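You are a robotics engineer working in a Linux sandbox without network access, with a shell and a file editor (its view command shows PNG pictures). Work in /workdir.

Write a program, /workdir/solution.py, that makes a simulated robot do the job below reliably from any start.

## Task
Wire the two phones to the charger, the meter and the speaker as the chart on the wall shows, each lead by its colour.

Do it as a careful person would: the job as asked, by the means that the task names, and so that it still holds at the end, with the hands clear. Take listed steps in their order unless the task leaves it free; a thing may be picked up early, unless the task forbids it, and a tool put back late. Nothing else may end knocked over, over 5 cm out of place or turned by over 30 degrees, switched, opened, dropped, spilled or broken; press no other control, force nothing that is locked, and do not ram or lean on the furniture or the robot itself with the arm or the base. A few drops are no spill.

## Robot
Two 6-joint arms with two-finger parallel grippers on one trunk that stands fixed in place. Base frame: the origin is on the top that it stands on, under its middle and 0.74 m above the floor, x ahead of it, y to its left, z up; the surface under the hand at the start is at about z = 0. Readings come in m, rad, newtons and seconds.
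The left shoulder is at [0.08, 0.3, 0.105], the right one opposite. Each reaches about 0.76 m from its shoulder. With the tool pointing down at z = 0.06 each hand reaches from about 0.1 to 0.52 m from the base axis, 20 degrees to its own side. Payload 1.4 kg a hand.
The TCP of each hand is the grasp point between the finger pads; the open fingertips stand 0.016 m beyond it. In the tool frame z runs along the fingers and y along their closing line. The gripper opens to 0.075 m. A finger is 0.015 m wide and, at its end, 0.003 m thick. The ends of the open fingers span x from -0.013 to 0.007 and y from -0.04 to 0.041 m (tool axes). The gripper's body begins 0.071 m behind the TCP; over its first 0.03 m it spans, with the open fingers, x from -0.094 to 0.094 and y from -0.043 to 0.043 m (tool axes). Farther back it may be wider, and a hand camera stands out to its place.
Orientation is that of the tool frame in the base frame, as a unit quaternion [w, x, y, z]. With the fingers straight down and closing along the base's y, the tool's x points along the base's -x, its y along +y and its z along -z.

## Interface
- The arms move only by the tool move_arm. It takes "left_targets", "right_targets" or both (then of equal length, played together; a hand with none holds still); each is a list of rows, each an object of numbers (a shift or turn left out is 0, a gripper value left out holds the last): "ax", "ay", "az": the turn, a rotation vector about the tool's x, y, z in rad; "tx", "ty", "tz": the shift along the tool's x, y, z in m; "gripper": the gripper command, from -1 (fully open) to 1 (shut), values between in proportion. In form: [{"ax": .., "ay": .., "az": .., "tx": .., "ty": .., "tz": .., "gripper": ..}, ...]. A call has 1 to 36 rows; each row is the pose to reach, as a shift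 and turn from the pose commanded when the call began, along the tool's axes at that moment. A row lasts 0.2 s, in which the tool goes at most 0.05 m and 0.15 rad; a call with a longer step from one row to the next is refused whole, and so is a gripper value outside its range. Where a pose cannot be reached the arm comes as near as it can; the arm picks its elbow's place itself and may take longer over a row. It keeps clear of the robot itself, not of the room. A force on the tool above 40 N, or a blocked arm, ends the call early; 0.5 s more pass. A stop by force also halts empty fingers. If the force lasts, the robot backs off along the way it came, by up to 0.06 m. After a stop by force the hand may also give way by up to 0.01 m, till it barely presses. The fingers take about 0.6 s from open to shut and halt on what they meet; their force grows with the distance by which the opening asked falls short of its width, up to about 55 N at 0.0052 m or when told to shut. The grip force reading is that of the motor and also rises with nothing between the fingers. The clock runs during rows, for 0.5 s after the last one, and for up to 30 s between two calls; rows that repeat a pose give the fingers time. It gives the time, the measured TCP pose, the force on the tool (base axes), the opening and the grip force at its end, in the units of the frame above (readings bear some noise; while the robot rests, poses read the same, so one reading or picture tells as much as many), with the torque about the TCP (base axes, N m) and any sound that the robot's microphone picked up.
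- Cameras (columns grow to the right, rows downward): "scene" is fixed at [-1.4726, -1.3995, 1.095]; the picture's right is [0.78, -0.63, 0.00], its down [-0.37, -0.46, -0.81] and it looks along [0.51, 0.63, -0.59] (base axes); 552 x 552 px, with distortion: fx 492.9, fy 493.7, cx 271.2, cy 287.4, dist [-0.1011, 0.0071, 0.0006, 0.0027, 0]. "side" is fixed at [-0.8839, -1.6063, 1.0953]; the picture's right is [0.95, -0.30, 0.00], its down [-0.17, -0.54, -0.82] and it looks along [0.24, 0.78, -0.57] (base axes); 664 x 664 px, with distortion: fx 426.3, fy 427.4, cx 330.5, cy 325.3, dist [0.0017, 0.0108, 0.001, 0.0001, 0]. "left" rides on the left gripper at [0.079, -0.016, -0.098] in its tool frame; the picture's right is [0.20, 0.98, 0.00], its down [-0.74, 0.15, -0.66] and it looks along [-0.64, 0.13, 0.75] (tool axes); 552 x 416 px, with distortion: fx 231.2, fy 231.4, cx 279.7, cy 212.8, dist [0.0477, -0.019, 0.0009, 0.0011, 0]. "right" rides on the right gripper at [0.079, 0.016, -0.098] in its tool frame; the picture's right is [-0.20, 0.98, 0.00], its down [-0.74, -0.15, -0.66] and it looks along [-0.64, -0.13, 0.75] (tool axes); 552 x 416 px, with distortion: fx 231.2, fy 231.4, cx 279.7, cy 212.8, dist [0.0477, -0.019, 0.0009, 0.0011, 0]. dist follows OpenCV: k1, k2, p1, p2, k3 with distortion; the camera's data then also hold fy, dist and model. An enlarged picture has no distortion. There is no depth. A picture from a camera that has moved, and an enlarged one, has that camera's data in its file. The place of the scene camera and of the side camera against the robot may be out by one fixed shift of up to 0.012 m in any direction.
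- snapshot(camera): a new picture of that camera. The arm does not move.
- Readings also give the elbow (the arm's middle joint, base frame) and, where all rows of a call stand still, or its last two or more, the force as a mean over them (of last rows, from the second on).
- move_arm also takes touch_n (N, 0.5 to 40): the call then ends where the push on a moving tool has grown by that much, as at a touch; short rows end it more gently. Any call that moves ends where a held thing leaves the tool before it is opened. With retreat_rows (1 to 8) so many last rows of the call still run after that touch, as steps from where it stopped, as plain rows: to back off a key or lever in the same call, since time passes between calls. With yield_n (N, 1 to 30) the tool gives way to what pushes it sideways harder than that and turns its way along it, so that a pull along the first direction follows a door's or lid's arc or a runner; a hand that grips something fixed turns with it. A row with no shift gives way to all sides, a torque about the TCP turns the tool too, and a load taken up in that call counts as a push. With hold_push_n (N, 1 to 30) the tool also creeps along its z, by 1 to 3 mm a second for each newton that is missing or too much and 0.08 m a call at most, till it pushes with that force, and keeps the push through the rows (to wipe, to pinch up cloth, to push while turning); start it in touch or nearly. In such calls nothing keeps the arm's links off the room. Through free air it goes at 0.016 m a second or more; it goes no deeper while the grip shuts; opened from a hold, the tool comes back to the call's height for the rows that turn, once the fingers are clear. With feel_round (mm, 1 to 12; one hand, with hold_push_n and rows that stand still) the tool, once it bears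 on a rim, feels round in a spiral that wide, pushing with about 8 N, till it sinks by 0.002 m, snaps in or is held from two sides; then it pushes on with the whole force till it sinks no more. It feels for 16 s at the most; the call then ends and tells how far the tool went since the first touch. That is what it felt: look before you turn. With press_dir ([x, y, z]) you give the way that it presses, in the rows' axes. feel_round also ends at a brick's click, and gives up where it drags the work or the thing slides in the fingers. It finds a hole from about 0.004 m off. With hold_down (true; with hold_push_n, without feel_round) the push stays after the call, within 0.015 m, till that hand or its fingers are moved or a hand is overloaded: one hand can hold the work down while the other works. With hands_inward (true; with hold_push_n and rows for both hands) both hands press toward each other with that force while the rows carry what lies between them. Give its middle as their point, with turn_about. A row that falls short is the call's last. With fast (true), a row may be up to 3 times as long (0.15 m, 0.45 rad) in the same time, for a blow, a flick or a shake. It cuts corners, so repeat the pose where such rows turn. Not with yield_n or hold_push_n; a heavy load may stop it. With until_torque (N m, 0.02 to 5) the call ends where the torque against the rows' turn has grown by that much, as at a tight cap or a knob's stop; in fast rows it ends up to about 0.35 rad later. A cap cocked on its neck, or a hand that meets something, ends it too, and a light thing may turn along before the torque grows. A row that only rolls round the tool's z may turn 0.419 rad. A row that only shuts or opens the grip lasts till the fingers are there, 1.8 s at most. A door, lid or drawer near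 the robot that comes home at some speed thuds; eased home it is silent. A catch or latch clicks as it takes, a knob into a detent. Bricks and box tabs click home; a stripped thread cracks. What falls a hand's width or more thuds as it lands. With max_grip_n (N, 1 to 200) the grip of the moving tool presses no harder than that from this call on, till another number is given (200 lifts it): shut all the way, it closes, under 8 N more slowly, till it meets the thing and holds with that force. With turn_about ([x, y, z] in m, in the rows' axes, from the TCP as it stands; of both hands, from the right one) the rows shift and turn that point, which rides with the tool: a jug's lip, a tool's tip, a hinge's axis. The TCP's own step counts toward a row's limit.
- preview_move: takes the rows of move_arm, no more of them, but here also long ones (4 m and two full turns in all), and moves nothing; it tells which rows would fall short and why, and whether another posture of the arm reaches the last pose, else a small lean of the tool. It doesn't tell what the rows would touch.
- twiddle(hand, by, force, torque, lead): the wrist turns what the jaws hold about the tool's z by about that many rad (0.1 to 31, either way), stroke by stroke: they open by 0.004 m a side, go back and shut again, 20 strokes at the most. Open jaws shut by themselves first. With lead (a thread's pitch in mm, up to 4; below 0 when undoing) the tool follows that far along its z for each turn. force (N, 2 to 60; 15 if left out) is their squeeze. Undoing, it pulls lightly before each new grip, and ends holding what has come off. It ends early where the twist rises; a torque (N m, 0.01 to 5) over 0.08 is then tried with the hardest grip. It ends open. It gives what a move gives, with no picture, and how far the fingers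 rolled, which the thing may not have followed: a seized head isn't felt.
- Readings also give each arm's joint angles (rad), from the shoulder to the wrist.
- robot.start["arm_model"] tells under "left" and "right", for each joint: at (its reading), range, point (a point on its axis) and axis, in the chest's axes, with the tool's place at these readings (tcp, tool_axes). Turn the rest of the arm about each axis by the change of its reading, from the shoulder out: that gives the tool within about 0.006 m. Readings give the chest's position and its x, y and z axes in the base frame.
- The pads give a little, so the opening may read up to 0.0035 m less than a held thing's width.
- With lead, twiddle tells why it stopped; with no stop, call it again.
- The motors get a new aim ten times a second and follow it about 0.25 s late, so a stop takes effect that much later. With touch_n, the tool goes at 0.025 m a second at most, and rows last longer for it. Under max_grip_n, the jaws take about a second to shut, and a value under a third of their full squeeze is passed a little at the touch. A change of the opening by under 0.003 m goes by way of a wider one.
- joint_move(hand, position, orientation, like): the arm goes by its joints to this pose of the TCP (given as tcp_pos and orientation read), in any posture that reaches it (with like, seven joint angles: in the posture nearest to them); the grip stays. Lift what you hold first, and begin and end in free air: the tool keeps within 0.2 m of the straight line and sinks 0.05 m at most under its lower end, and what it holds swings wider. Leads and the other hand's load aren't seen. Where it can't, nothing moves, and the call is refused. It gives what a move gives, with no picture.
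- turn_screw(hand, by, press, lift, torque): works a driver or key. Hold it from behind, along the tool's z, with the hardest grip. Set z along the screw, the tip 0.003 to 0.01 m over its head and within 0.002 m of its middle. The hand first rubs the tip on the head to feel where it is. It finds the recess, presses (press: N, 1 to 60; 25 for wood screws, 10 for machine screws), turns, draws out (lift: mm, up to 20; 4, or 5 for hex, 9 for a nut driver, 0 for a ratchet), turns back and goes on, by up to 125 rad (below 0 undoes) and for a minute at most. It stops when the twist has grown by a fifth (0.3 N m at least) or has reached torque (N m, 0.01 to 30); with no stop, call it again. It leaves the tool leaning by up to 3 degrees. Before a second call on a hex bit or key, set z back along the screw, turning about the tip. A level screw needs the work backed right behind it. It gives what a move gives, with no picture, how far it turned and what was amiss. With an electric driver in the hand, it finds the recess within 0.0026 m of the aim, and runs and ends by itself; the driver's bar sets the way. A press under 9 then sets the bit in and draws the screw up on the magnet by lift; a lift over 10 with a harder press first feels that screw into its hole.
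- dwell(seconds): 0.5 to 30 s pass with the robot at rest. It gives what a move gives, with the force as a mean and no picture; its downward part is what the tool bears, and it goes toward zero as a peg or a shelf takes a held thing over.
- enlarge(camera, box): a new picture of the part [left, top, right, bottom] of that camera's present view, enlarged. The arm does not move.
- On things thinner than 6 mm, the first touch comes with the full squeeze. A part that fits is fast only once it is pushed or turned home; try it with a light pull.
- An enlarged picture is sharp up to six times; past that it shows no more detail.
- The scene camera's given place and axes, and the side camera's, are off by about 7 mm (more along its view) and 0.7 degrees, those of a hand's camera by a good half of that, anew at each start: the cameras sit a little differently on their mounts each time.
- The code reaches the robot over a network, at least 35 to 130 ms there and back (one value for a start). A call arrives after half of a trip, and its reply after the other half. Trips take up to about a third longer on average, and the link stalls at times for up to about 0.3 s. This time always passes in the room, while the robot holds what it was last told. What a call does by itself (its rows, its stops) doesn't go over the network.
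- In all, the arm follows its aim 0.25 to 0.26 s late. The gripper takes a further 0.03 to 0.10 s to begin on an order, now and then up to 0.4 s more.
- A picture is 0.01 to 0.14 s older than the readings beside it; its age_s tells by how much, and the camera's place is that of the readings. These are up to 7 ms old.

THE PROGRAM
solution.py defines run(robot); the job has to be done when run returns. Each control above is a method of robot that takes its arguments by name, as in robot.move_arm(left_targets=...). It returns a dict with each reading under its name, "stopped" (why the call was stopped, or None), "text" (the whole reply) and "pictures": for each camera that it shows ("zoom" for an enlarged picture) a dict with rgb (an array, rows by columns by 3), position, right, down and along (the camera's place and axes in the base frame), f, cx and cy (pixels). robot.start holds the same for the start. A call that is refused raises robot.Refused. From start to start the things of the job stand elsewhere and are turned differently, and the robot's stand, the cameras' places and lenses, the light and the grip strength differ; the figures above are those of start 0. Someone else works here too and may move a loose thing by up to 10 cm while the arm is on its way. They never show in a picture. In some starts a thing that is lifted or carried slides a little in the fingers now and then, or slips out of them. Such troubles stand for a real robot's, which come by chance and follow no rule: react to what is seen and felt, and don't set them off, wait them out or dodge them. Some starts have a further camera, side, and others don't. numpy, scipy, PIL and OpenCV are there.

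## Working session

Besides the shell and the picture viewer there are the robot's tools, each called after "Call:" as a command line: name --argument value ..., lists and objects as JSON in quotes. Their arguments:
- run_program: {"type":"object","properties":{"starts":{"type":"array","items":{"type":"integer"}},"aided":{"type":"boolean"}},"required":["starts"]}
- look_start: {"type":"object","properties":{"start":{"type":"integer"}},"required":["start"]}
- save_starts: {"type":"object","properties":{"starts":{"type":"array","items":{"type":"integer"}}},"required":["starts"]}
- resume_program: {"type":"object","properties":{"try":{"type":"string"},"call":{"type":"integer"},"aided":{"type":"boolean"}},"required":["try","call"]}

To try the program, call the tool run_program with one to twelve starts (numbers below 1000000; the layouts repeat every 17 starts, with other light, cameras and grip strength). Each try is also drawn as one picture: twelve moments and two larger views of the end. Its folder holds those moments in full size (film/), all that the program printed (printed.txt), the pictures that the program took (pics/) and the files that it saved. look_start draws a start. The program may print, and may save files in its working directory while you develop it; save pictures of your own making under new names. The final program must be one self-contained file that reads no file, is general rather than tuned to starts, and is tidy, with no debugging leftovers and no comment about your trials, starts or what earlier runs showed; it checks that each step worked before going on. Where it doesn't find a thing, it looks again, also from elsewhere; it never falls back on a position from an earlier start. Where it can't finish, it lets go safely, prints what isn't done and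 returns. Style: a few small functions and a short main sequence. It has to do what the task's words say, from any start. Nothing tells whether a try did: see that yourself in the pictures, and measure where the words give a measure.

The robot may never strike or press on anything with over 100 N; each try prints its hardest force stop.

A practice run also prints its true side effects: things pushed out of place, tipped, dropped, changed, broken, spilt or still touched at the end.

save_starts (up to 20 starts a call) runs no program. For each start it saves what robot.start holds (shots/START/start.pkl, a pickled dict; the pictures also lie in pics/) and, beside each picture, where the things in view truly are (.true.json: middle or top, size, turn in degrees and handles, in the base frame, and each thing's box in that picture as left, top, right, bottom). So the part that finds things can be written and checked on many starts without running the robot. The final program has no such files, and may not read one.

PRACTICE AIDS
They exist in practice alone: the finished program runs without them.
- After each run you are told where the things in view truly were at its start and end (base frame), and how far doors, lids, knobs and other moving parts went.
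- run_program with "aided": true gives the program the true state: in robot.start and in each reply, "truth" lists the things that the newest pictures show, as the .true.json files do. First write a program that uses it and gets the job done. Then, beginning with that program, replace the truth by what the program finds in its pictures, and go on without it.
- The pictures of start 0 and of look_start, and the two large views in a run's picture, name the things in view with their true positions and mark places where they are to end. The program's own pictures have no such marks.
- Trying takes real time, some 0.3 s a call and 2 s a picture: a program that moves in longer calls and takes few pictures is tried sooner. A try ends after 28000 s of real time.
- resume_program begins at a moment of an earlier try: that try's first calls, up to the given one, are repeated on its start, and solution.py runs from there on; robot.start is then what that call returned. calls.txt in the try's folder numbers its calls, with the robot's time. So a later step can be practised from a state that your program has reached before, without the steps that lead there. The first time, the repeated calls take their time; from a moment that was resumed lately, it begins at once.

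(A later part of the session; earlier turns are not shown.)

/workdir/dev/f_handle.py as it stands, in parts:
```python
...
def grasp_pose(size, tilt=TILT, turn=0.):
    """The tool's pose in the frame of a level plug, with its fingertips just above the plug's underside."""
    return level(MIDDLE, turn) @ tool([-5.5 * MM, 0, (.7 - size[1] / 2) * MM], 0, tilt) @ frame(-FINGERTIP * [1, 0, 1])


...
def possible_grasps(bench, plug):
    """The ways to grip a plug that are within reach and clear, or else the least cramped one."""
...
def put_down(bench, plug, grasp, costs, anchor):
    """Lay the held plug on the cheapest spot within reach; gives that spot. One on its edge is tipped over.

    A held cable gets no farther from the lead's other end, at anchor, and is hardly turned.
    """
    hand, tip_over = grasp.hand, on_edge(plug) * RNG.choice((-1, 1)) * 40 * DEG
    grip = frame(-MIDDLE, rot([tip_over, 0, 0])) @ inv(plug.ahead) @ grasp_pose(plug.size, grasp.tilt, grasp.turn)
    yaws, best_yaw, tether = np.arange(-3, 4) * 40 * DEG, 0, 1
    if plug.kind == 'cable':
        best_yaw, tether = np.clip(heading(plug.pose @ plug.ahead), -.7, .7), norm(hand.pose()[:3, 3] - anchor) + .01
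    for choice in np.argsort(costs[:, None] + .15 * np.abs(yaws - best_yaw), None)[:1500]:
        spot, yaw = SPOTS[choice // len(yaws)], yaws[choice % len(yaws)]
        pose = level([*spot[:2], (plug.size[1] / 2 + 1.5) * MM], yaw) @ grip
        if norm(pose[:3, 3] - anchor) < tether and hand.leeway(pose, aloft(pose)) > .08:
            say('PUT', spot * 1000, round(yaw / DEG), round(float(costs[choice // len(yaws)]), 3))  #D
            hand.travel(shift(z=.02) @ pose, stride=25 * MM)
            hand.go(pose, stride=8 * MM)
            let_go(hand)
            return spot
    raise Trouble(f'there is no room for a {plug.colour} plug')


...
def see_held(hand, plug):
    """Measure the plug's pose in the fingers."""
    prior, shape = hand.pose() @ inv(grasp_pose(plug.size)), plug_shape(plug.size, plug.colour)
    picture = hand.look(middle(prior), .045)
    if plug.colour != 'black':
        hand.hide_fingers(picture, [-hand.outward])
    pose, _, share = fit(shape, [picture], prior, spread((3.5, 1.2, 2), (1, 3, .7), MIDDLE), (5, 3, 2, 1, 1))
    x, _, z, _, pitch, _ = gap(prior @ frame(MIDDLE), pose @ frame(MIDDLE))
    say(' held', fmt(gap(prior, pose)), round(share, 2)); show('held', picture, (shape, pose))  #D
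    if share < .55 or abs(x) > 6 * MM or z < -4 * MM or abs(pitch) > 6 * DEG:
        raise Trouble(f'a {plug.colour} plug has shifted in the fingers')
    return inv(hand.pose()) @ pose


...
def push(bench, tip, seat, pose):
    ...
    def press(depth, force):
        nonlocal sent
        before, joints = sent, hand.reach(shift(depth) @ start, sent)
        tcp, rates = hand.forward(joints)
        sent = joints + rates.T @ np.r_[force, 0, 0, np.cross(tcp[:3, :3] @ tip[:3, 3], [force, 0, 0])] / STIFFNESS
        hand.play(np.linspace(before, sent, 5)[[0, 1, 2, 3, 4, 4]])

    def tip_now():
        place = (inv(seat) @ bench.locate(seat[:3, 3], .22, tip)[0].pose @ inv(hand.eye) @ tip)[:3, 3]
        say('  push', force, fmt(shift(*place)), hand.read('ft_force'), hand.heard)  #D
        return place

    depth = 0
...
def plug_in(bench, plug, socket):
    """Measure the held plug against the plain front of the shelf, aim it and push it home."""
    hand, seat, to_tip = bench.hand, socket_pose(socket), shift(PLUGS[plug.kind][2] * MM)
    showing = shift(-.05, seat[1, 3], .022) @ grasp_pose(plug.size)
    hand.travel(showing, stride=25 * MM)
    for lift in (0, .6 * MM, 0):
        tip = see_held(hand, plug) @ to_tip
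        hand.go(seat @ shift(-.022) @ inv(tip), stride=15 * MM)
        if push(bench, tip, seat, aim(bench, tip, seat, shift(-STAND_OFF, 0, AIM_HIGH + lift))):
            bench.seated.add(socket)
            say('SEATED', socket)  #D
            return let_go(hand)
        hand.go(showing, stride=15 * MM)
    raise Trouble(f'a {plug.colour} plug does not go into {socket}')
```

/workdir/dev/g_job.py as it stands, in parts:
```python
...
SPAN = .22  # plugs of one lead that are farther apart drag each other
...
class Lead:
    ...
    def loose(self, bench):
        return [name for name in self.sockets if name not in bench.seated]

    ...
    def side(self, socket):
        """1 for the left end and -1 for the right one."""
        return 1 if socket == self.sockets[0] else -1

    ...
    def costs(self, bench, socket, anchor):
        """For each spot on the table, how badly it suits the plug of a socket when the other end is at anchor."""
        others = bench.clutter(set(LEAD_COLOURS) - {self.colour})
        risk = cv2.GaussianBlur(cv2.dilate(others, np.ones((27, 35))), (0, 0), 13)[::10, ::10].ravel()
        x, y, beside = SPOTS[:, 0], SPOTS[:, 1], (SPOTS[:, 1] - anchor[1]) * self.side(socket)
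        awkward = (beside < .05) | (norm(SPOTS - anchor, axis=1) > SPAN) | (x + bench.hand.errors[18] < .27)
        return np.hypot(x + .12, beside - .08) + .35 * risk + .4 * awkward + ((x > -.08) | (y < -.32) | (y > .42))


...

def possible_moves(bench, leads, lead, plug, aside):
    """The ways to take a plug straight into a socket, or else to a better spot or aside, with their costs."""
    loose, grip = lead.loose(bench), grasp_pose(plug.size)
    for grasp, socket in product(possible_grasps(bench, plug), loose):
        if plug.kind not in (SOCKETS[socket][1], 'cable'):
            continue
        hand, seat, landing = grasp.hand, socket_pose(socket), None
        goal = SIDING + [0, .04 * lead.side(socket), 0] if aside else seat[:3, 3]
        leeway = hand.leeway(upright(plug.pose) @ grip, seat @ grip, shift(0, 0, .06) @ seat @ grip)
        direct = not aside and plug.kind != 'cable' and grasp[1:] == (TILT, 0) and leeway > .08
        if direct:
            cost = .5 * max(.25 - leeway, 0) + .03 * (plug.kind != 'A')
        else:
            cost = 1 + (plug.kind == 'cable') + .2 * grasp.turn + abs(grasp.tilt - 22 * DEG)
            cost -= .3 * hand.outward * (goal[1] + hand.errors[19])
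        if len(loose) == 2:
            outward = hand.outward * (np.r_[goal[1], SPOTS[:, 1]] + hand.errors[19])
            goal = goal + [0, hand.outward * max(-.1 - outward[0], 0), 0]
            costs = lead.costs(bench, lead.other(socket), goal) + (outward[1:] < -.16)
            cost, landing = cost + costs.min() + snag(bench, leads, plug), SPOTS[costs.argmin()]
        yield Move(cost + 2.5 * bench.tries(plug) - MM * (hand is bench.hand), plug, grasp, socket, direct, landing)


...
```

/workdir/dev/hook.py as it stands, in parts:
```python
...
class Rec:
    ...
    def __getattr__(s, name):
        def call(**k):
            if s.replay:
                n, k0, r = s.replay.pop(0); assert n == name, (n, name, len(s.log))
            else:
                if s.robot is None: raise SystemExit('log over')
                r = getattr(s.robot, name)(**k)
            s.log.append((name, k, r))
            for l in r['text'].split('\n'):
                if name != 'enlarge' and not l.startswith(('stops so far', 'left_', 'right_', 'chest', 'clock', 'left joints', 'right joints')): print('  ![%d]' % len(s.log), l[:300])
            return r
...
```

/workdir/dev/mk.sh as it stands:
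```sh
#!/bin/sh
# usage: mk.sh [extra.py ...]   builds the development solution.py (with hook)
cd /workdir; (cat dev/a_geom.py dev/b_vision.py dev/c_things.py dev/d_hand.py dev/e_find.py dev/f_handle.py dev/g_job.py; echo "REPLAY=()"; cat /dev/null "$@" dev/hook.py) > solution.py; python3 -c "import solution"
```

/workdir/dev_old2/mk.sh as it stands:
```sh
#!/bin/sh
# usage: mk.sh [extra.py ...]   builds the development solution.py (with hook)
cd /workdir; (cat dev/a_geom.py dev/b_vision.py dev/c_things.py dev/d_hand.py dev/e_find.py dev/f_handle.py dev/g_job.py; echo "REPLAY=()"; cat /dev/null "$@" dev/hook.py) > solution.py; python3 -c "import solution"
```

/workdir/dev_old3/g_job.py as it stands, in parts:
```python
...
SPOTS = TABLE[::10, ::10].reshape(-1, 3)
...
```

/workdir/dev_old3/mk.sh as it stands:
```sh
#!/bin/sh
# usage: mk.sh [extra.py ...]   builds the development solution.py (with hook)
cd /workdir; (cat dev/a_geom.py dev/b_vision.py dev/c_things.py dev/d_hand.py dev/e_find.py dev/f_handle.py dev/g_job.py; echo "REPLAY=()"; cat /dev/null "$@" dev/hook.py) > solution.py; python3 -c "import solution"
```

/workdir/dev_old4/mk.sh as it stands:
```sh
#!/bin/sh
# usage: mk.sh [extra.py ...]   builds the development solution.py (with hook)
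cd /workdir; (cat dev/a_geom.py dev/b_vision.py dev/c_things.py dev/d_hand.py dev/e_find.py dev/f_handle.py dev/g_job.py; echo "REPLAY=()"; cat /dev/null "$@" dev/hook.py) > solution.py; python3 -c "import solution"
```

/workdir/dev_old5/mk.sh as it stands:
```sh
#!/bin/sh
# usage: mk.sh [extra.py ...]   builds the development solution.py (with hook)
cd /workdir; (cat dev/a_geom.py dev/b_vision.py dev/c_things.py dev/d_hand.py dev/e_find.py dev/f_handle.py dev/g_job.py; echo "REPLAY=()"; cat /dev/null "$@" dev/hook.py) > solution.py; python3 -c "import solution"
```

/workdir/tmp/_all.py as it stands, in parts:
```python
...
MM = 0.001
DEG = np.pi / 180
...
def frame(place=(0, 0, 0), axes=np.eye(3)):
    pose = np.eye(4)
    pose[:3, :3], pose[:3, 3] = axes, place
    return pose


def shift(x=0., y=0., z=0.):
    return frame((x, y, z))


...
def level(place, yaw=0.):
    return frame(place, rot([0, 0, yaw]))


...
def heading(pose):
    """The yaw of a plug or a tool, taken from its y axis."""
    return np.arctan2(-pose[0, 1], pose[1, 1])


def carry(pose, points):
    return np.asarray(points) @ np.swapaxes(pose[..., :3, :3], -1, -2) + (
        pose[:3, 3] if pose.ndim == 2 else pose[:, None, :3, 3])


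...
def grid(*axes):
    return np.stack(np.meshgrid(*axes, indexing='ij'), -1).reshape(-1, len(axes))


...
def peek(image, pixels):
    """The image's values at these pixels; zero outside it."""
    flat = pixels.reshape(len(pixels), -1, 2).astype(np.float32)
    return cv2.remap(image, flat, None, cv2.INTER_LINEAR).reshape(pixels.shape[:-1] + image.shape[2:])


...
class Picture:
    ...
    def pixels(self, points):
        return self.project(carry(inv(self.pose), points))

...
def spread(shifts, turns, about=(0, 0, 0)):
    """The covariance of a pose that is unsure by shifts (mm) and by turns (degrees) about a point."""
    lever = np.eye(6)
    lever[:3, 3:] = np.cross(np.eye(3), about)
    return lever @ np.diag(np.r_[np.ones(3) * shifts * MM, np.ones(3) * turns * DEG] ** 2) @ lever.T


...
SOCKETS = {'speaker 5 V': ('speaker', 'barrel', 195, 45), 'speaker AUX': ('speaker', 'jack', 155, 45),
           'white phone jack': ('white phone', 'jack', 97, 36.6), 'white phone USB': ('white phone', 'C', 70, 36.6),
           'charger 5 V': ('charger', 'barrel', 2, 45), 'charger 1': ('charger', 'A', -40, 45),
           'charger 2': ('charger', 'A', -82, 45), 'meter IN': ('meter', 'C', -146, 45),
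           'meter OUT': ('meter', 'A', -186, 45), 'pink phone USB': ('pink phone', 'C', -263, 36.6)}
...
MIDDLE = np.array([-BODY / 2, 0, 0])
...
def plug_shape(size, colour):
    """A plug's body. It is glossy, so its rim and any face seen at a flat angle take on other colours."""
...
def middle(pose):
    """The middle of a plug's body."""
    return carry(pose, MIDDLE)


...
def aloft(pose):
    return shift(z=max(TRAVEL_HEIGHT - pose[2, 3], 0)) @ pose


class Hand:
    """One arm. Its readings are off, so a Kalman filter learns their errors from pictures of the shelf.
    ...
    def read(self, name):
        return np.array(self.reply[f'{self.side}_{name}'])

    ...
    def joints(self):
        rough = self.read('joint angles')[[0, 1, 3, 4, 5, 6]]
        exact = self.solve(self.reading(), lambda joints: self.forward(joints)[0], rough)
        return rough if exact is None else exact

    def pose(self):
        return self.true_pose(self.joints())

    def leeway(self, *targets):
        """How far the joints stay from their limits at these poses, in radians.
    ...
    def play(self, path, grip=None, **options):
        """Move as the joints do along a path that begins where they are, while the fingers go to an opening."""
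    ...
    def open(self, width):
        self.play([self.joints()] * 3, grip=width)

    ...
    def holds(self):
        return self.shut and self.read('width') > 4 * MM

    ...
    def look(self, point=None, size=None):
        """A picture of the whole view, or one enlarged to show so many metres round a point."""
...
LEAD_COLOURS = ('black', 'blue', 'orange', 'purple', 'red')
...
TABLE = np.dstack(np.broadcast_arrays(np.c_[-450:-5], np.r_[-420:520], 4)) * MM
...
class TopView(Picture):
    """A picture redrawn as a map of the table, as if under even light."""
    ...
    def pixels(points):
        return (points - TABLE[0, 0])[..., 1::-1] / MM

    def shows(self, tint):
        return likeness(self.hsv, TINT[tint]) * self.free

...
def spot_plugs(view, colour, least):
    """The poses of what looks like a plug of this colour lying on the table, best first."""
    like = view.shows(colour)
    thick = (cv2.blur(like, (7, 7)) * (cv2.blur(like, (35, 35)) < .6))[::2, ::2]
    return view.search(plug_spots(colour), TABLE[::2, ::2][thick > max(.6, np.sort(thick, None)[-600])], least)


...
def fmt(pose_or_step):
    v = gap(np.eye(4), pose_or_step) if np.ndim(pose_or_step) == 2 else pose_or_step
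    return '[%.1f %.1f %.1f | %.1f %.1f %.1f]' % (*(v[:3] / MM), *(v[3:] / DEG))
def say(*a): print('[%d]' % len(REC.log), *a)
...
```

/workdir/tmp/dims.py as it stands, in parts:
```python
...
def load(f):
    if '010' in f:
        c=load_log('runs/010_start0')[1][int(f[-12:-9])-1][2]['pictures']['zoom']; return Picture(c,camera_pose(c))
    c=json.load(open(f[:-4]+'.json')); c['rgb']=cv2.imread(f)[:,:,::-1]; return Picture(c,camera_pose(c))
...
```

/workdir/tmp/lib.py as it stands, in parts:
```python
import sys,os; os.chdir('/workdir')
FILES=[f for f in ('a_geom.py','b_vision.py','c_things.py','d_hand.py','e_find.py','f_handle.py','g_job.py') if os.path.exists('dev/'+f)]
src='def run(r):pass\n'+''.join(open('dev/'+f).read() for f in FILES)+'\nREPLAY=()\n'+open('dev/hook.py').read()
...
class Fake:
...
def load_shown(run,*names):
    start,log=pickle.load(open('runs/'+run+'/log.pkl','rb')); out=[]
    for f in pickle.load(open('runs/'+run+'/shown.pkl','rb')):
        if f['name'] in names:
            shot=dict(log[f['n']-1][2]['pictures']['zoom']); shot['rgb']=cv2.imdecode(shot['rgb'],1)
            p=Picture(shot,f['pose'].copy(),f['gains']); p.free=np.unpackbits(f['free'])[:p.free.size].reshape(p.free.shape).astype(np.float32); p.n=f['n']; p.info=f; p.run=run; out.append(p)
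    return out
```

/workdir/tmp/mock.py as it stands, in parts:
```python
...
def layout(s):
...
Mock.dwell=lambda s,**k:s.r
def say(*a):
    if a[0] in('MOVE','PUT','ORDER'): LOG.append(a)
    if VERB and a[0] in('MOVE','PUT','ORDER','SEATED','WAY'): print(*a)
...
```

View /workdir/tmp/m.jpg

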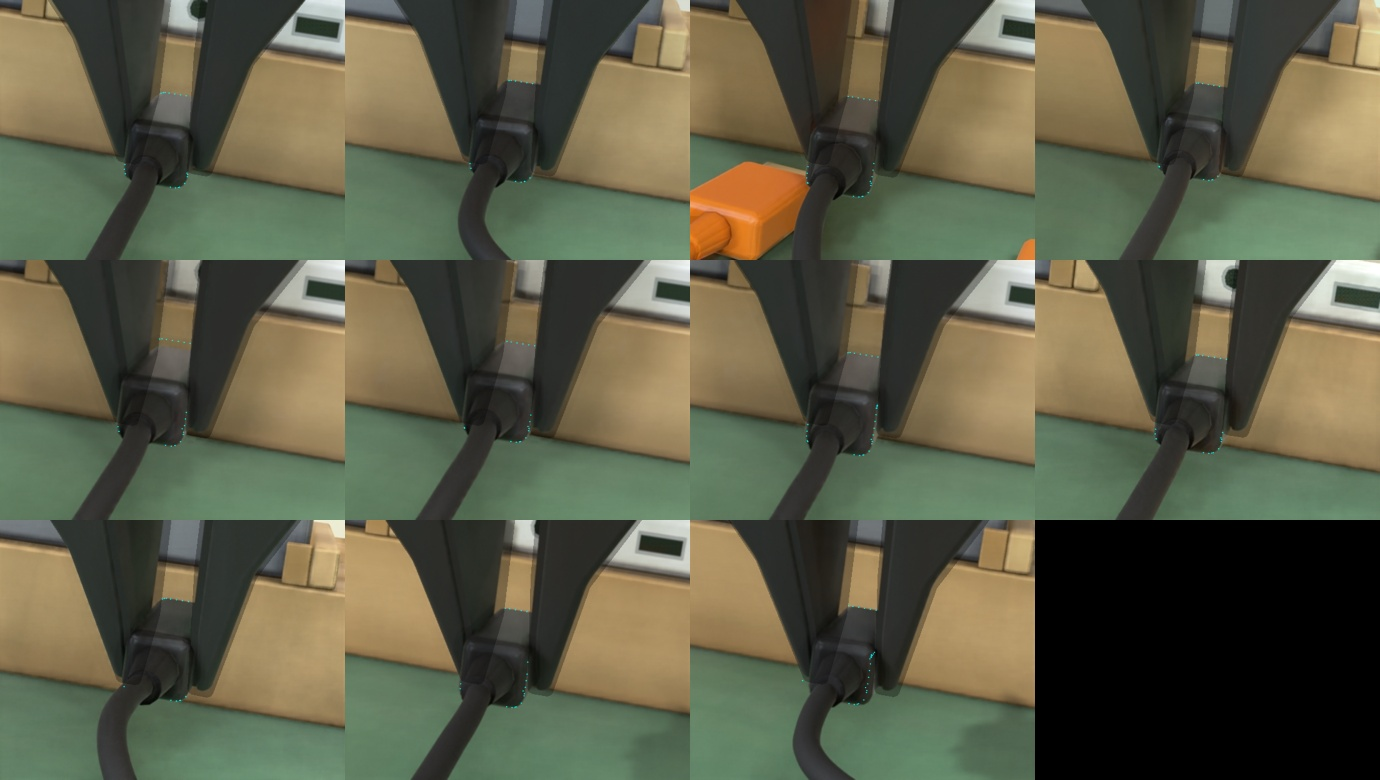

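```bash
cd /workdir && python3 - <<'E'
import re
def sub(f,a,b):
    s=open('dev/'+f).read(); assert s.count(a)==1,(f,a,s.count(a)); open('dev/'+f,'w').write(s.replace(a,b))
sub('f_handle.py',"""    prior, shape = hand.pose() @ inv(grasp_pose(plug.size)), plug_shape(plug.size, plug.colour)
    picture = hand.look(middle(prior), .045)
""","""    prior = hand.pose() @ inv(grasp_pose(plug.size)) @ shift(y=hand.outward * .5 * MM)
    picture, shape = hand.look(middle(prior), .045), plug_shape(plug.size, plug.colour)
""")
sub('f_handle.py',"spread((3.5, 1.2, 2), (1, 3, .7), MIDDLE)","spread((3.5, .4, 2), (1, 3, .7), MIDDLE)")
sub('f_handle.py',"if share < .55 or abs(x)","if share < .4 or abs(x)")
sub('f_handle.py',"showing = shift(-.05, seat[1, 3], .022)","showing = shift(-.058, seat[1, 3], .02)")
sub('f_handle.py',"""        hand.play(np.linspace(before, sent, 5)[[0, 1, 2, 3, 4, 4]])
""","""        try:
            hand.play(np.linspace(before, sent, 5)[[0, 1, 2, 3, 4, 4]])
        except bench.mishaps:
            if not hand.holds() and 'snap' not in hand.heard:
                raise
            sent = hand.joints()
""")
sub('f_handle.py',"np.arange(-3, 4) * 40 * DEG, 0, 1","np.arange(-3, 4) * 40 * DEG, .05 * heading(plug.pose), 1")
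sub('g_job.py','''def possible_moves(''','''def sockets_for(bench, lead, plug):
    """The free sockets that suit a plug. A lead keeps the bend that it lay in, so its left end belongs on the left."""
    fitting = [name for name in lead.loose(bench) if plug.kind in (SOCKETS[name][1], 'cable')]
    if len(fitting) < 2:
        return fitting
    beside = grid(np.linspace(-.16, 0, 80), np.r_[-.08:-.012:MM, .013:.081:MM], [0])
    rest = peek(bench.maps[lead.colour], TopView.pixels(carry(plug.pose @ plug.ahead, beside)))
    say('  side', lead.colour, fmt(plug.pose), round(rest[beside[:, 1] > 0].sum()), round(rest[beside[:, 1] < 0].sum()))  #D
    return [fitting[int(rest @ np.sign(beside[:, 1]) > 0)]]


def possible_moves(''')
sub('g_job.py',"""    for grasp, socket in product(possible_grasps(bench, plug), loose):
        if plug.kind not in (SOCKETS[socket][1], 'cable'):
            continue
""","""    for grasp, socket in product(possible_grasps(bench, plug), sockets_for(bench, lead, plug)):
""")
E
cat > tmp/sides.py <<'E'
exec(open('/workdir/tmp/lib.py').read())
beside = grid(np.linspace(-.16, 0, 80), np.r_[-.08:-.012:MM, .013:.081:MM], [0])
for run in sys.argv[1:]:
    maps={c:np.zeros(TABLE.shape[:2],np.float32) for c in LEAD_COLOURS}; found={c:[] for c in maps}
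    for p in load_shown(run,'over')[:3]:
        v=TopView(p); centre=p.pose[:3,3]+np.array([.08,0,0])
        sharp=(v.free>0)&(norm(TABLE[...,:2]-centre[:2],axis=2)<.22)
        for c in maps:
            maps[c][sharp]=v.shows(c)[sharp]
            found[c]+=[g for g in spot_plugs(v,c,.77) if all(norm(middle(g)-middle(o))>.012 for o in found[c])]
    print(run,end=': ')
    for c in ('black','red'):
        for g in sorted(found[c],key=lambda g:-g[1,3]):
            rest=peek(maps[c],TopView.pixels(carry(g,beside)))
            print(c,(g[:2,3]*1000).astype(int),round(rest[beside[:,1]>0].sum()),round(rest[beside[:,1]<0].sum()),end=' | ')
    print()
E
python3 tmp/sides.py $(ls runs/01[6-9]*/shown.pkl runs/020*/shown.pkl | cut -d/ -f2 | grep -v 017)
```

```text
016_start17: black [-65 229] 0 387 | black [-77 177] 382 14 | red [-51 -17] 0 85 | red [-35 -70] 202 73 | 
016_start18: black [-163  195] 0 432 | black [-173  143] 314 107 | red [-93   0] 0 171 | 
016_start20: black [-83 178] 173 436 | black [-69 126] 424 13 | red [-57  16] 0 318 | red [-53 -36] 336 57 | 
016_start21: black [-169  198] 0 435 | black [-161  144] 426 0 | red [-111   -8] 0 168 | 
016_start24: black [-151  133] 0 416 | black [-157   79] 446 191 | red [-87 -23] 0 131 | 
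016_start25: black [-61 216] 0 377 | black [-63 162] 368 13 | red [-65 -23] 0 173 | red [-49 -78] 303 133 | 
016_start26: black [-138  236] 0 346 | black [-100  192] 289 111 | red [-55  -2] 1 157 | red [-49 -54] 239 51 | 
016_start27: black [-43 252] 105 438 | black [-33 198] 363 180 | red [-97  -2] 0 350 | red [-105  -60] 341 99 | 
016_start29: black [-85 176] 124 345 | black [-62 134] 389 8 | red [-61  57] 0 253 | red [-61  11] 350 78 | 
016_start31: black [-79 236] 0 376 | black [-61 186] 343 47 | red [-45  27] 0 326 | red [-65 -22] 278 0 | 
016_start32: black [-85 232] 0 400 | black [-69 182] 376 29 | red [-85 -32] 0 228 | 
016_start33: black [-44 205] 12 392 | black [-76 161] 425 0 | red [-138  -33] 5 201 | 
018_start13: black [-122  250] 69 1 | black [-48 201] 0 337 | black [-51 170] 115 82 | black [-78 157] 180 138 | 
018_start5: black [-120  254] 26 76 | black [-59 177] 188 277 | black [-53 172] 127 59 | black [-82 125] 402 114 | red [-109  -16] 0 0 | 
018_start6: black [-61 262] 0 330 | black [-61 208] 377 0 | 
018_start9: black [-56 241] 5 0 | black [-134  238] 32 155 | black [-106  194] 245 9 | black [-142  181] 35 39 | black [-51 176] 225 40 | red [-55  -2] 0 0 | red [-45 -56] 117 0 | 
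019_start0: black [-65 229] 0 465 | black [-77 177] 401 8 | red [-53 -17] 0 339 | red [-33 -72] 390 153 | 
019_start10: black [-43 252] 62 368 | red [-95  -2] 0 398 | red [-107  -54] 300 0 | Traceback (most recent call last):
  File "/workdir/tmp/sides.py", line 5, in <module>
    for p in load_shown(run,'over')[:3]:
             ~~~~~~~~~~^^^^^^^^^^^^
  File "<string>", line 23, in load_shown
KeyError: 'zoom'
```

```bash
cd /workdir && sh dev/mk.sh && (python3 tmp/mock.py 0 1 2 3 4 5 6 7 > tmp/mock_a.txt 2>&1 & python3 tmp/mock.py 8 9 10 11 12 13 14 15 16 > tmp/mock_b.txt 2>&1; wait); grep -hv "All five" tmp/mock_a.txt tmp/mock_b.txt | cut -c1-330
```

```text
                                                                                                                                                                                                                                                                                                                                          
0 t 565 calls 235 pics 134 lim 0.08 cpu 27 | ora>lA0.88(-120,310) (-120,390,0) | blalj0.03(-120,180) blal | redrb0.08(-120,60) redl | pur>lA0.94(-150,260) (-80,340,0) | blurA0.02(-120,50) blur | oralA0.00(-120,-160) orar | pur>lC1.24(-120,30) (-120,-110,0) purrA0.90(-120,-270) purr



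                                                                                                                                                                                                                                                                                                                                          
1 t 529 calls 229 pics 131 lim 0.08 cpu 23 | ora>lA0.85(-120,310) (-120,390,0) | bla>lj1.22(-120,80) (-120,160,0) blalj0.03(-120,180) blal | redlb0.08(-120,60) redl | blu>rA1.04(-120,50) (-120,-50,0) blulA0.02(-120,50) blul | purrA0.00(-120,-270) purr | oralA0.03(-120,-140) oral



                                                                                                                                                                                                                                                                                                                                          
2 t 463 calls 203 pics 121 lim 0.08 cpu 19 | ora>lA0.84(-120,310) (-120,390,0) | blalj0.03(-120,180) blal | redlb0.08(-120,60) redl | blulA0.02(-120,50) blul | purrA0.00(-120,-270) purr | oralA0.03(-120,-140) oral



                                                                                                                                                                                                                                                                                                                                          
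3 t 466 calls 204 pics 121 lim 0.10 cpu 22 | ora>lA0.87(-120,310) (-120,390,0) | blalj0.03(-120,180) blal | redrb0.08(-120,60) redl | blurA0.02(-120,50) blul | purrA0.00(-120,-270) purr | oralA0.03(-120,-140) orar



                                                                                                                                                                                                                                                                                                                                          
4 t 463 calls 204 pics 121 lim 0.10 cpu 21 | ora>lA0.87(-120,310) (-120,390,0) | blalj0.03(-120,180) blal | redrb0.08(-120,60) redl | blurA0.02(-120,50) blul | purrA0.00(-120,-270) purr | oralA0.03(-120,-140) orar



                                                                                                                                                                                                                                                                                                                                          
5 t 472 calls 204 pics 121 lim 0.11 cpu 23 | blalj0.03(-120,180) blal | ora>lA0.88(-120,310) (-120,390,0) | redrb0.08(-120,60) redl | blurC0.07(-120,-50) blur | purrA0.00(-120,-270) purr | oralA0.03(-120,-140) orar



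                                                                                                                                                                                                                                                                                                                                          
6 t 504 calls 216 pics 126 lim 0.09 cpu 24 | ora>lA0.86(-120,310) (-120,390,0) | blalj0.03(-120,180) blal | redrb0.07(-120,50) redl | blu>rA1.04(-120,50) (-120,-50,0) blulA0.02(-120,50) blul | purrA0.00(-120,-270) purr | oralA0.03(-120,-140) oral



                                                                                                                                                                                                                                                                                                                                          
7 t 493 calls 216 pics 126 lim 0.10 cpu 25 | ora>lA0.84(-120,310) (-120,390,0) | bla>lj0.93(-120,180) (-120,100,0) blalj0.03(-120,180) blal | redlb0.10(-120,50) redl | blulA0.02(-120,50) blul | purrA0.00(-120,-270) purr | oralA0.03(-120,-140) oral



                                                                                                                                                                                                                                                                                                                                          
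8 t 494 calls 217 pics 126 lim 0.11 cpu 23 | purrC0.03(-120,-180) purr | ora>lA0.87(-120,310) (-120,390,0) | blalj0.03(-120,180) blal | redrb0.08(-120,60) redl | blu>rA1.02(-120,50) (-120,-50,0) blurA0.02(-120,50) blul | oralA0.03(-120,-140) orar



                                                                                                                                                                                                                                                                                                                                          
9 t 464 calls 203 pics 121 lim 0.08 cpu 19 | ora>lA0.85(-120,310) (-120,390,0) | blalj0.03(-120,180) blal | redlb0.08(-120,60) redl | blurA0.02(-120,50) blul | purrA0.00(-120,-270) purr | oralA0.03(-120,-140) oral



                                                                                                                                                                                                                                                                                                                                          
10 t 471 calls 203 pics 121 lim 0.11 cpu 19 | ora>lA0.84(-120,310) (-120,390,0) | blalj0.03(-120,180) blal | redlb0.08(-120,60) redl | blulA0.02(-120,50) blul | purrA0.00(-120,-270) purr | oralA0.03(-120,-140) oral
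   no high pose left [0.25 0.26 0.15]
Not plugged in: white phone jack



                                                                                                                                                                                                                                                                                                                                          
11 t 628 calls 315 pics 168 lim 0.08 cpu 24 | ora>lA0.82(-120,310) (-120,390,0) | blalj0.03(-120,70) bla>l (-110,70,0) bla>l (-110,70,0) bla>l (-110,70,0) bla>l (-110,70,0) bla>l (-110,70,0) bla>l (-110,70,0) | redlb0.08(-120,110) redl | blulC0.07(-120,-50) blul | purlA0.00(-120,-270) purl | oralA0.03(-120,-140) oral | bla>l (-1



                                                                                                                                                                                                                                                                                                                                          
12 t 431 calls 187 pics 113 lim 0.02 cpu 19 | purrA0.00(-120,-270) purr | oralC0.13(-120,-70) oral | blalj0.03(-120,180) blal | redrb0.07(-120,50) redl | blurA0.02(-120,50) blul



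                                                                                                                                                                                                                                                                                                                                          
13 t 466 calls 204 pics 121 lim 0.10 cpu 22 | blalj0.03(-120,180) blal | ora>lA0.87(-120,310) (-120,390,0) | redrb0.08(-120,60) redl | blurA0.02(-120,50) blul | purrA0.00(-120,-270) purr | oralA0.03(-120,-140) orar



                                                                                                                                                                                                                                                                                                                                          
14 t 466 calls 204 pics 121 lim 0.11 cpu 22 | ora>lA0.94(-120,310) (-120,390,0) | blalj0.03(-120,180) blal | redrb0.08(-120,60) redl | blurA0.02(-120,50) blul | purrA0.00(-120,-270) purr | oralA0.03(-120,-140) orar



                                                                                                                                                                                                                                                                                                                                          
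15 t 476 calls 204 pics 121 lim 0.10 cpu 24 | ora>lA0.88(-120,310) (-120,390,0) | blalj0.03(-120,180) blal | redrb0.08(-120,60) redl | blurA0.02(-120,50) blur | purrA0.00(-120,-270) purr | oralA0.03(-120,-140) orar



                                                                                                                                                                                                                                                                                                                                          
16 t 498 calls 217 pics 126 lim 0.10 cpu 24 | blalj0.03(-120,180) blal | purrA0.03(-130,-250) purr | ora>lC0.89(-120,390) (-120,310,0) | redrb0.08(-120,60) redl | blu>rC1.06(-120,-50) (-120,50,0) blurA0.38(-120,50) blul | oralA0.03(-120,-140) orar
```

```bash
cd /workdir && cat > tmp/feas.py <<'E'
exec(open('/workdir/tmp/lib.py').read())
h=Hand(Fake(pickle.load(open('shots/11/start.pkl','rb'))),'left'); h.errors[18:]=0
for yaw in (-40,0,40):
    print('heading',yaw,'  y=',' '.join('%3d'%y for y in range(-20,61,4)))
    for x in np.arange(.40,.21,-.02):
        row=''
        for y in np.arange(-.2,.61,.04):
            pose=level([x,y,.005],yaw*DEG)@frame(-MIDDLE)@grasp_pose((10,10))
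            l=h.leeway(pose,aloft(pose)); row+='   .' if l<=.08 else '%4d'%(l*100)
        print('x %.2f         '%x,row)
E
python3 tmp/feas.py; python3 tmp/mock.py 11 | grep -E "MOVE black|no high" | head -4
```

```text
heading -40   y= -20 -16 -12  -8  -4   0   4   8  12  16  20  24  28  32  36  40  44  48  52  56  60
x 0.40            21  58  83 100 100 100  93  83  76  71  68  69  71  77  77  67  57  47  35  22   .
x 0.38            34  67  90 100 100  97  86  76  69  64  61  61  64  70  75  65  55  45  34  22   .
x 0.36            44  74  96 100 100  91  79  70  62  57  54  54  57  63  71  62  53  43  32  21   .
x 0.34            52  80 100 100  99  85  74  63  55  50  47  47  51  57  66  59  49  40  30  19   .
x 0.32            59  86 100 100  94  80  68  58  49  44  41  41  45  51  60  54  45  36  27  17   .
x 0.30            65  91 100 100  90  76  63  52  44  38   .   .  39  46  55  49  41  33  24  15   .
x 0.28            69  95 100 100  86  71  59  48  39   .   .   .   .  41  51  43  36  28  20  12   .
x 0.26            73  95 100  99  82  68  55  44  35   .   .   .   .   .  44  36  30  24  17   9   .
x 0.24            76  94 100  96  80  65  52  40   .   .   .   .   .   .  35  29  24  18  10   .   .
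x 0.22            79  93  99  94  77  62  49  37   .   .   .   .   .   .  26  21  17   9   .   .   .
heading 0   y= -20 -16 -12  -8  -4   0   4   8  12  16  20  24  28  32  36  40  44  48  52  56  60
x 0.40             .   .  36  64  76  85  92  94  83  73  66  60  58  58  60  66  73  83  94  92  85
x 0.38             .   .  45  64  75  84  91  88  76  67  59  54  51  51  54  59  67  77  88  91  84
x 0.36             .   .  50  64  74  83  89  83  71  61  53  47  44  44  47  53  61  71  83  89  83
x 0.34             .  14  50  63  73  81  87  78  66  55  47  41  38  38  41  47  55  66  78  87  81
x 0.32             .  23  49  61  71  78  84  74  61  50  42  36  32   .  36  42  50  61  74  84  78
x 0.30             .  29  47  59  68  75  81  70  57  46  37  31   .   .   .  37  46  57  70  81  75
x 0.28             .  28  45  56  65  72  77  67  54  43  33   .   .   .   .   .  43  54  68  77  72
x 0.26             .  27  42  53  61  68  72  65  52  40  30   .   .   .   .   .  40  52  65  72  67
x 0.24             .  24  39  50  57  63  67  64  50  38   .   .   .   .   .   .  38  50  64  67  63
x 0.22             .  21  36  46  53   .   .  63  49  37   .   .   .   .   .   .   .  49  63  61  58
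heading 40   y= -20 -16 -12  -8  -4   0   4   8  12  16  20  24  28  32  36  40  44  48  52  56  60
x 0.40             .   .   .   .   .   .  23  35  47  57  67  77  77  71  69  68  71  76  83  93 100
x 0.38             .   .   .   .   .   .  22  34  45  55  65  75  70  64  61  61  64  69  76  86  97
x 0.36             .   .   .   .   .   .  21  32  43  53  62  71  63  57  54  54  57  62  70  79  91
x 0.34             .   .   .   .   .   .  19  30  40  49  59  65  57  51  47  47  50  55  63  74  85
x 0.32             .   .   .   .   .   .  17  27  37  45  54  60  51  45  41  41  44  49  58  68  80
x 0.30             .   .   .   .   .   .  15  24  33  41  49  55  46  39  35  35  38  44  52  63  76
x 0.28             .   .   .   .   .   .  12  20  28  36  43  51  41  34  30   .  33  39  48  59  71
x 0.26             .   .   .   .   .   .   9  17  24  30  36  44  37  30   .   .   .  35  44  55  68
x 0.24             .   .   .   .   .   .   .  10  18  24  29  35  34   .   .   .   .   .  40  52  65
x 0.22             .   .   .   .   .   .   .   .   9  17  21  26   .   .   .   .   .   .  37  49  62
MOVE black speaker AUX (10, 10) [-84.8 209.0 5.0 | 0.0 0.0 -10.0] True left 40 0 cost 0.03 [-120.   70.] 92
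MOVE black white phone jack (10, 10) [-109.3 62.7 4.0 | 0.0 0.0 -34.4] False left 22 0 cost 0.91 None 130
MOVE black white phone jack (10, 10) [-97.0 70.0 4.0 | 0.0 0.0 0.0] False left 22 0 cost 0.91 None 147
MOVE black white phone jack (10, 10) [-97.0 70.0 4.0 | 0.0 0.0 0.0] False left 22 0 cost 0.91 None 161
```

```bash
cd /workdir && cat > tmp/sub.py <<'E'
def sub(f,a,b):
    s=open('/workdir/dev/'+f).read(); assert s.count(a)==1,(f,a,s.count(a)); open('/workdir/dev/'+f,'w').write(s.replace(a,b))
E
python3 - <<'E'
exec(open('/workdir/tmp/sub.py').read())
sub('g_job.py',"""        awkward = (beside < .05) | (norm(SPOTS - anchor, axis=1) > SPAN) | (x + bench.hand.errors[18] < .27)
""","""        from_shoulder = np.abs(SPOTS + bench.hand.errors[18:])[:, :2] - np.abs(bench.hand.points[0, :2])
        cramped = (from_shoulder[:, 0] < .19) | (norm(from_shoulder, axis=1) < .25)
        awkward = cramped | (beside < .05) | (norm(SPOTS - anchor, axis=1) > SPAN)
""")
E
sed -i 's/^def say(\*a):/_pr=print\ndef print(*a,**k):\n    if not (a and str(a[0]).startswith(("\\n","All five"))): _pr(*a,**k)\ndef say(*a):/' tmp/mock.py
cat > tmp/mockall.sh <<'E'
cd /workdir; (python3 tmp/mock.py 0 1 2 3 4 5 6 7 > tmp/mock_a.txt 2>&1 & sleep 2; python3 tmp/mock.py 8 9 10 11 12 13 14 15 16 > tmp/mock_b.txt 2>&1; wait); cat tmp/mock_a.txt tmp/mock_b.txt | sed 's/calls.*lim/lim/; s/cpu [0-9]* //' | cut -c1-300
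E
sh tmp/mockall.sh; sh dev/mk.sh
```

```text
0 t 565 lim 0.08 | ora>lA0.88(-120,310) (-120,390,0) | blalj0.03(-120,180) blal | redrb0.08(-120,60) redl | pur>lA0.94(-150,260) (-80,340,0) | blurA0.02(-120,50) blur | oralA0.00(-120,-160) orar | pur>lC1.24(-120,30) (-120,-110,0) purrA0.90(-120,-270) purr
1 t 529 lim 0.08 | ora>lA0.85(-120,310) (-120,390,0) | bla>lj1.22(-120,80) (-120,160,0) blalj0.03(-120,180) blal | redlb0.08(-120,60) redl | blu>rA1.04(-120,50) (-120,-50,0) blulA0.02(-120,50) blul | purrA0.00(-120,-270) purr | oralA0.03(-120,-140) oral
2 t 463 lim 0.08 | ora>lA0.84(-120,310) (-120,390,0) | blalj0.03(-120,180) blal | redlb0.08(-120,60) redl | blulA0.02(-120,50) blul | purrA0.00(-120,-270) purr | oralA0.03(-120,-140) oral
3 t 466 lim 0.10 | ora>lA0.87(-120,310) (-120,390,0) | blalj0.03(-120,180) blal | redrb0.08(-120,60) redl | blurA0.02(-120,50) blul | purrA0.00(-120,-270) purr | oralA0.03(-120,-140) orar
4 t 463 lim 0.10 | ora>lA0.87(-120,310) (-120,390,0) | blalj0.03(-120,180) blal | redrb0.08(-120,60) redl | blurA0.02(-120,50) blul | purrA0.00(-120,-270) purr | oralA0.03(-120,-140) orar
5 t 472 lim 0.11 | blalj0.03(-120,180) blal | ora>lA0.88(-120,310) (-120,390,0) | redrb0.08(-120,60) redl | blurC0.07(-120,-50) blur | purrA0.00(-120,-270) purr | oralA0.03(-120,-140) orar
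   no high pose left [0.25 0.29 0.15]
6 t 519 lim 0.09 | ora>lA0.86(-120,310) (-120,390,0) | blalj0.03(-120,80) bla>l (-120,80,0) blal | redrb0.07(-120,50) redl | blu>rA1.04(-120,50) (-120,-50,0) blulA0.02(-120,50) blul | purrA0.00(-120,-270) purr | oralA0.03(-120,-140) oral
7 t 493 lim 0.10 | ora>lA0.84(-120,310) (-120,390,0) | bla>lj0.93(-120,180) (-120,100,0) blalj0.03(-120,180) blal | redlb0.10(-120,50) redl | blulA0.02(-120,50) blul | purrA0.00(-120,-270) purr | oralA0.03(-120,-140) oral
8 t 494 lim 0.11 | purrC0.03(-120,-180) purr | ora>lA0.87(-120,310) (-120,390,0) | blalj0.03(-120,180) blal | redrb0.08(-120,60) redl | blu>rA1.02(-120,50) (-120,-50,0) blurA0.02(-120,50) blul | oralA0.03(-120,-140) orar
9 t 464 lim 0.08 | ora>lA0.85(-120,310) (-120,390,0) | blalj0.03(-120,180) blal | redlb0.08(-120,60) redl | blurA0.02(-120,50) blul | purrA0.00(-120,-270) purr | oralA0.03(-120,-140) oral
10 t 490 lim 0.11 | ora>lA0.84(-120,310) (-120,390,0) | blalj0.04(-110,80) bla>l (-110,80,0) blal | redlb0.08(-120,60) redl | blulA0.02(-120,50) blul | purrA0.00(-120,-270) purr | oralA0.03(-120,-140) oral
   no high pose left [0.25 0.26 0.15]
11 t 446 lim 0.08 | ora>lA0.82(-120,310) (-120,390,0) | blalj0.05(-100,70) blal | redlb0.09(-100,60) redl | blulC0.07(-120,-50) blul | purlA0.00(-120,-270) purl | oralA0.03(-120,-140) oral
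12 t 430 lim 0.02 | purrA0.00(-120,-270) purr | oralC0.13(-120,-70) oral | blalj0.05(-100,180) blal | redrb0.07(-120,50) redl | blurA0.02(-120,50) blul
13 t 466 lim 0.10 | blalj0.03(-120,180) blal | ora>lA0.87(-120,310) (-120,390,0) | redrb0.08(-120,60) redl | blurA0.02(-120,50) blul | purrA0.00(-120,-270) purr | oralA0.03(-120,-140) orar
14 t 466 lim 0.11 | ora>lA0.94(-120,310) (-120,390,0) | blalj0.03(-120,180) blal | redrb0.08(-120,60) redl | blurA0.02(-120,50) blul | purrA0.00(-120,-270) purr | oralA0.03(-120,-140) orar
15 t 476 lim 0.10 | ora>lA0.88(-120,310) (-120,390,0) | blalj0.03(-120,180) blal | redrb0.08(-120,60) redl | blurA0.02(-120,50) blur | purrA0.00(-120,-270) purr | oralA0.03(-120,-140) orar
16 t 498 lim 0.10 | blalj0.03(-120,180) blal | purrA0.03(-130,-250) purr | ora>lC0.89(-120,390) (-120,310,0) | redrb0.08(-120,60) redl | blu>rC1.06(-120,-50) (-120,50,0) blurA0.38(-120,50) blul | oralA0.03(-120,-140) orar
```

```bash
cd /workdir && python3 - <<'E'
exec(open('/workdir/tmp/lib.py').read())
for s in range(17):
    st=pickle.load(open(f'shots/{s}/start.pkl','rb')); h=Hand(Fake(st),'left'); print(s,h.points[0].round(3),h.points[1].round(3),end=' | ')
    exec(open('/workdir/tmp/mock.py').read().split('COL=')[0].split('\n',1)[1]); print(layout(s)[0].round(3))
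E
```

```text
0 [0.06 0.3  0.06] [0.08 0.3  0.1 ] | [0.46 0.  ]
1 [0.06 0.3  0.06] [0.08 0.3  0.1 ] | [0.46 0.1 ]
2 [0.06 0.3  0.06] [0.08 0.3  0.1 ] | [0.46 0.15]
3 [0.06 0.3  0.06] [0.08 0.3  0.1 ] | [0.46 0.05]
4 [0.06 0.3  0.06] [0.08 0.3  0.1 ] | [0.46 0.05]
5 [0.06 0.3  0.06] [0.08 0.3  0.1 ] | [0.46 0.  ]
6 [0.06 0.3  0.06] [0.08 0.3  0.1 ] | [0.41 0.1 ]
7 [0.06 0.3  0.06] [0.08 0.3  0.1 ] | [0.46 0.15]
8 [0.06 0.3  0.06] [0.08 0.3  0.1 ] | [0.46 0.05]
9 [0.06 0.3  0.06] [0.08 0.3  0.1 ] | [0.46 0.1 ]
10 [0.06 0.3  0.06] [0.08 0.3  0.1 ] | [0.41 0.15]
11 [0.06 0.3  0.06] [0.08 0.3  0.1 ] | [0.41 0.2 ]
12 [0.06 0.3  0.06] [0.08 0.3  0.1 ] | [0.41 0.1 ]
13 [0.06 0.3  0.06] [0.08 0.3  0.1 ] | [0.46 0.05]
14 [0.06 0.3  0.06] [0.08 0.3  0.1 ] | [0.46 0.05]
15 [0.06 0.3  0.06] [0.08 0.3  0.1 ] | [0.46 0.  ]
16 [0.06 0.3  0.06] [0.08 0.3  0.1 ] | [0.46 0.05]
```

```bash
cd /workdir && python3 - <<'E'
exec(open('/workdir/tmp/sub.py').read())
sub('g_job.py',"""        from_shoulder = np.abs(SPOTS + bench.hand.errors[18:])[:, :2] - np.abs(bench.hand.points[0, :2])
        cramped = (from_shoulder[:, 0] < .19) | (norm(from_shoulder, axis=1) < .25)
        awkward = cramped | (beside < .05) | (norm(SPOTS - anchor, axis=1) > SPAN)
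""","""        awkward = (beside < .05) | (norm(SPOTS - anchor, axis=1) > SPAN) | (x + bench.hand.errors[18] < .27)
        for hand, lean in product(bench.hands, (0, .05 * self.side(socket))):
            awkward |= norm((SPOTS + hand.errors[18:] - hand.points[0] - [0, lean, 0])[:, :2], axis=1) < .265
""")
E
sh tmp/mockall.sh | cut -c1-220; sh dev/mk.sh
```

```text
0 t 564 lim 0.08 | ora>lA0.88(-120,310) (-120,390,0) | blalj0.03(-120,180) blal | redrb0.08(-120,60) redl | pur>lA0.95(-130,250) (-80,340,0) | blurA0.02(-120,50) blur | oralA0.00(-120,-160) orar | pur>lC1.24(-120,30) (-1
1 t 529 lim 0.08 | ora>lA0.85(-120,310) (-120,390,0) | bla>lj1.22(-120,80) (-120,160,0) blalj0.03(-120,180) blal | redlb0.08(-120,60) redl | blu>rA1.04(-120,50) (-120,-50,0) blulA0.02(-120,50) blul | purrA0.00(-120,-270)
2 t 463 lim 0.08 | ora>lA0.84(-120,310) (-120,390,0) | blalj0.03(-120,180) blal | redlb0.08(-120,60) redl | blulA0.02(-120,50) blul | purrA0.00(-120,-270) purr | oralA0.03(-120,-140) oral
3 t 466 lim 0.10 | ora>lA0.87(-120,310) (-120,390,0) | blalj0.03(-120,180) blal | redrb0.08(-120,60) redl | blurA0.02(-120,50) blul | purrA0.00(-120,-270) purr | oralA0.03(-120,-140) orar
4 t 463 lim 0.10 | ora>lA0.87(-120,310) (-120,390,0) | blalj0.03(-120,180) blal | redrb0.08(-120,60) redl | blurA0.02(-120,50) blul | purrA0.00(-120,-270) purr | oralA0.03(-120,-140) orar
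5 t 472 lim 0.11 | blalj0.03(-120,180) blal | ora>lA0.88(-120,310) (-120,390,0) | redrb0.08(-120,60) redl | blurC0.07(-120,-50) blur | purrA0.00(-120,-270) purr | oralA0.03(-120,-140) orar
6 t 508 lim 0.09 | ora>lA0.87(-110,320) (-120,400,0) | blalj0.05(-100,70) blal | redrb0.07(-120,50) redl | blu>rA1.04(-120,50) (-120,-50,0) blulA0.02(-120,50) blul | purrA0.00(-120,-270) purr | oralA0.03(-120,-140) oral
7 t 493 lim 0.10 | ora>lA0.84(-120,310) (-120,390,0) | bla>lj0.93(-120,180) (-120,100,0) blalj0.03(-120,180) blal | redlb0.10(-120,50) redl | blulA0.02(-120,50) blul | purrA0.00(-120,-270) purr | oralA0.03(-120,-140) ora
8 t 494 lim 0.11 | purrC0.03(-120,-180) purr | ora>lA0.87(-120,310) (-120,390,0) | blalj0.03(-120,180) blal | redrb0.08(-120,60) redl | blu>rA1.02(-120,50) (-120,-50,0) blurA0.02(-120,50) blul | oralA0.03(-120,-140) orar
9 t 464 lim 0.08 | ora>lA0.85(-120,310) (-120,390,0) | blalj0.03(-120,180) blal | redlb0.08(-120,60) redl | blurA0.02(-120,50) blul | purrA0.00(-120,-270) purr | oralA0.03(-120,-140) oral
10 t 474 lim 0.11 | ora>lA0.84(-120,310) (-120,390,0) | blalj0.06(-90,70) blal | redlb0.09(-100,60) redl | blulA0.03(-100,50) blul | purrA0.00(-120,-270) purr | oralA0.03(-120,-140) oral
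11 t 448 lim 0.08 | ora>lA0.82(-120,310) (-120,390,0) | blalj0.07(-80,70) blal | redlb0.10(-90,60) redl | blulC0.08(-100,-50) blul | purlA0.00(-120,-270) purl | oralA0.03(-120,-140) oral
12 t 430 lim 0.02 | purrA0.00(-120,-270) purr | oralC0.13(-120,-70) oral | blalj0.06(-90,170) blal | redrb0.07(-120,50) redl | blurA0.02(-120,50) blul
13 t 466 lim 0.10 | blalj0.03(-120,180) blal | ora>lA0.87(-120,310) (-120,390,0) | redrb0.08(-120,60) redl | blurA0.02(-120,50) blul | purrA0.00(-120,-270) purr | oralA0.03(-120,-140) orar
14 t 466 lim 0.11 | ora>lA0.94(-120,310) (-120,390,0) | blalj0.03(-120,180) blal | redrb0.08(-120,60) redl | blurA0.02(-120,50) blul | purrA0.00(-120,-270) purr | oralA0.03(-120,-140) orar
15 t 476 lim 0.10 | ora>lA0.88(-120,310) (-120,390,0) | blalj0.03(-120,180) blal | redrb0.08(-120,60) redl | blurA0.02(-120,50) blur | purrA0.00(-120,-270) purr | oralA0.03(-120,-140) orar
16 t 498 lim 0.10 | blalj0.03(-120,180) blal | purrA0.03(-130,-250) purr | ora>lC0.89(-120,390) (-120,310,0) | redrb0.08(-120,60) redl | blu>rC1.06(-120,-50) (-120,50,0) blurA0.38(-120,50) blul | oralA0.03(-120,-140) ora
```

```bash
cd /workdir && python3 - <<'E'
exec(open('/workdir/tmp/sub.py').read())
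sub('hook.py',"""        def call(**k):
""","""        def call(**k):
            if len(s.log) > 850: raise RuntimeError('development cap')
""")
E
sh dev/mk.sh
```

```text
(no output)
```

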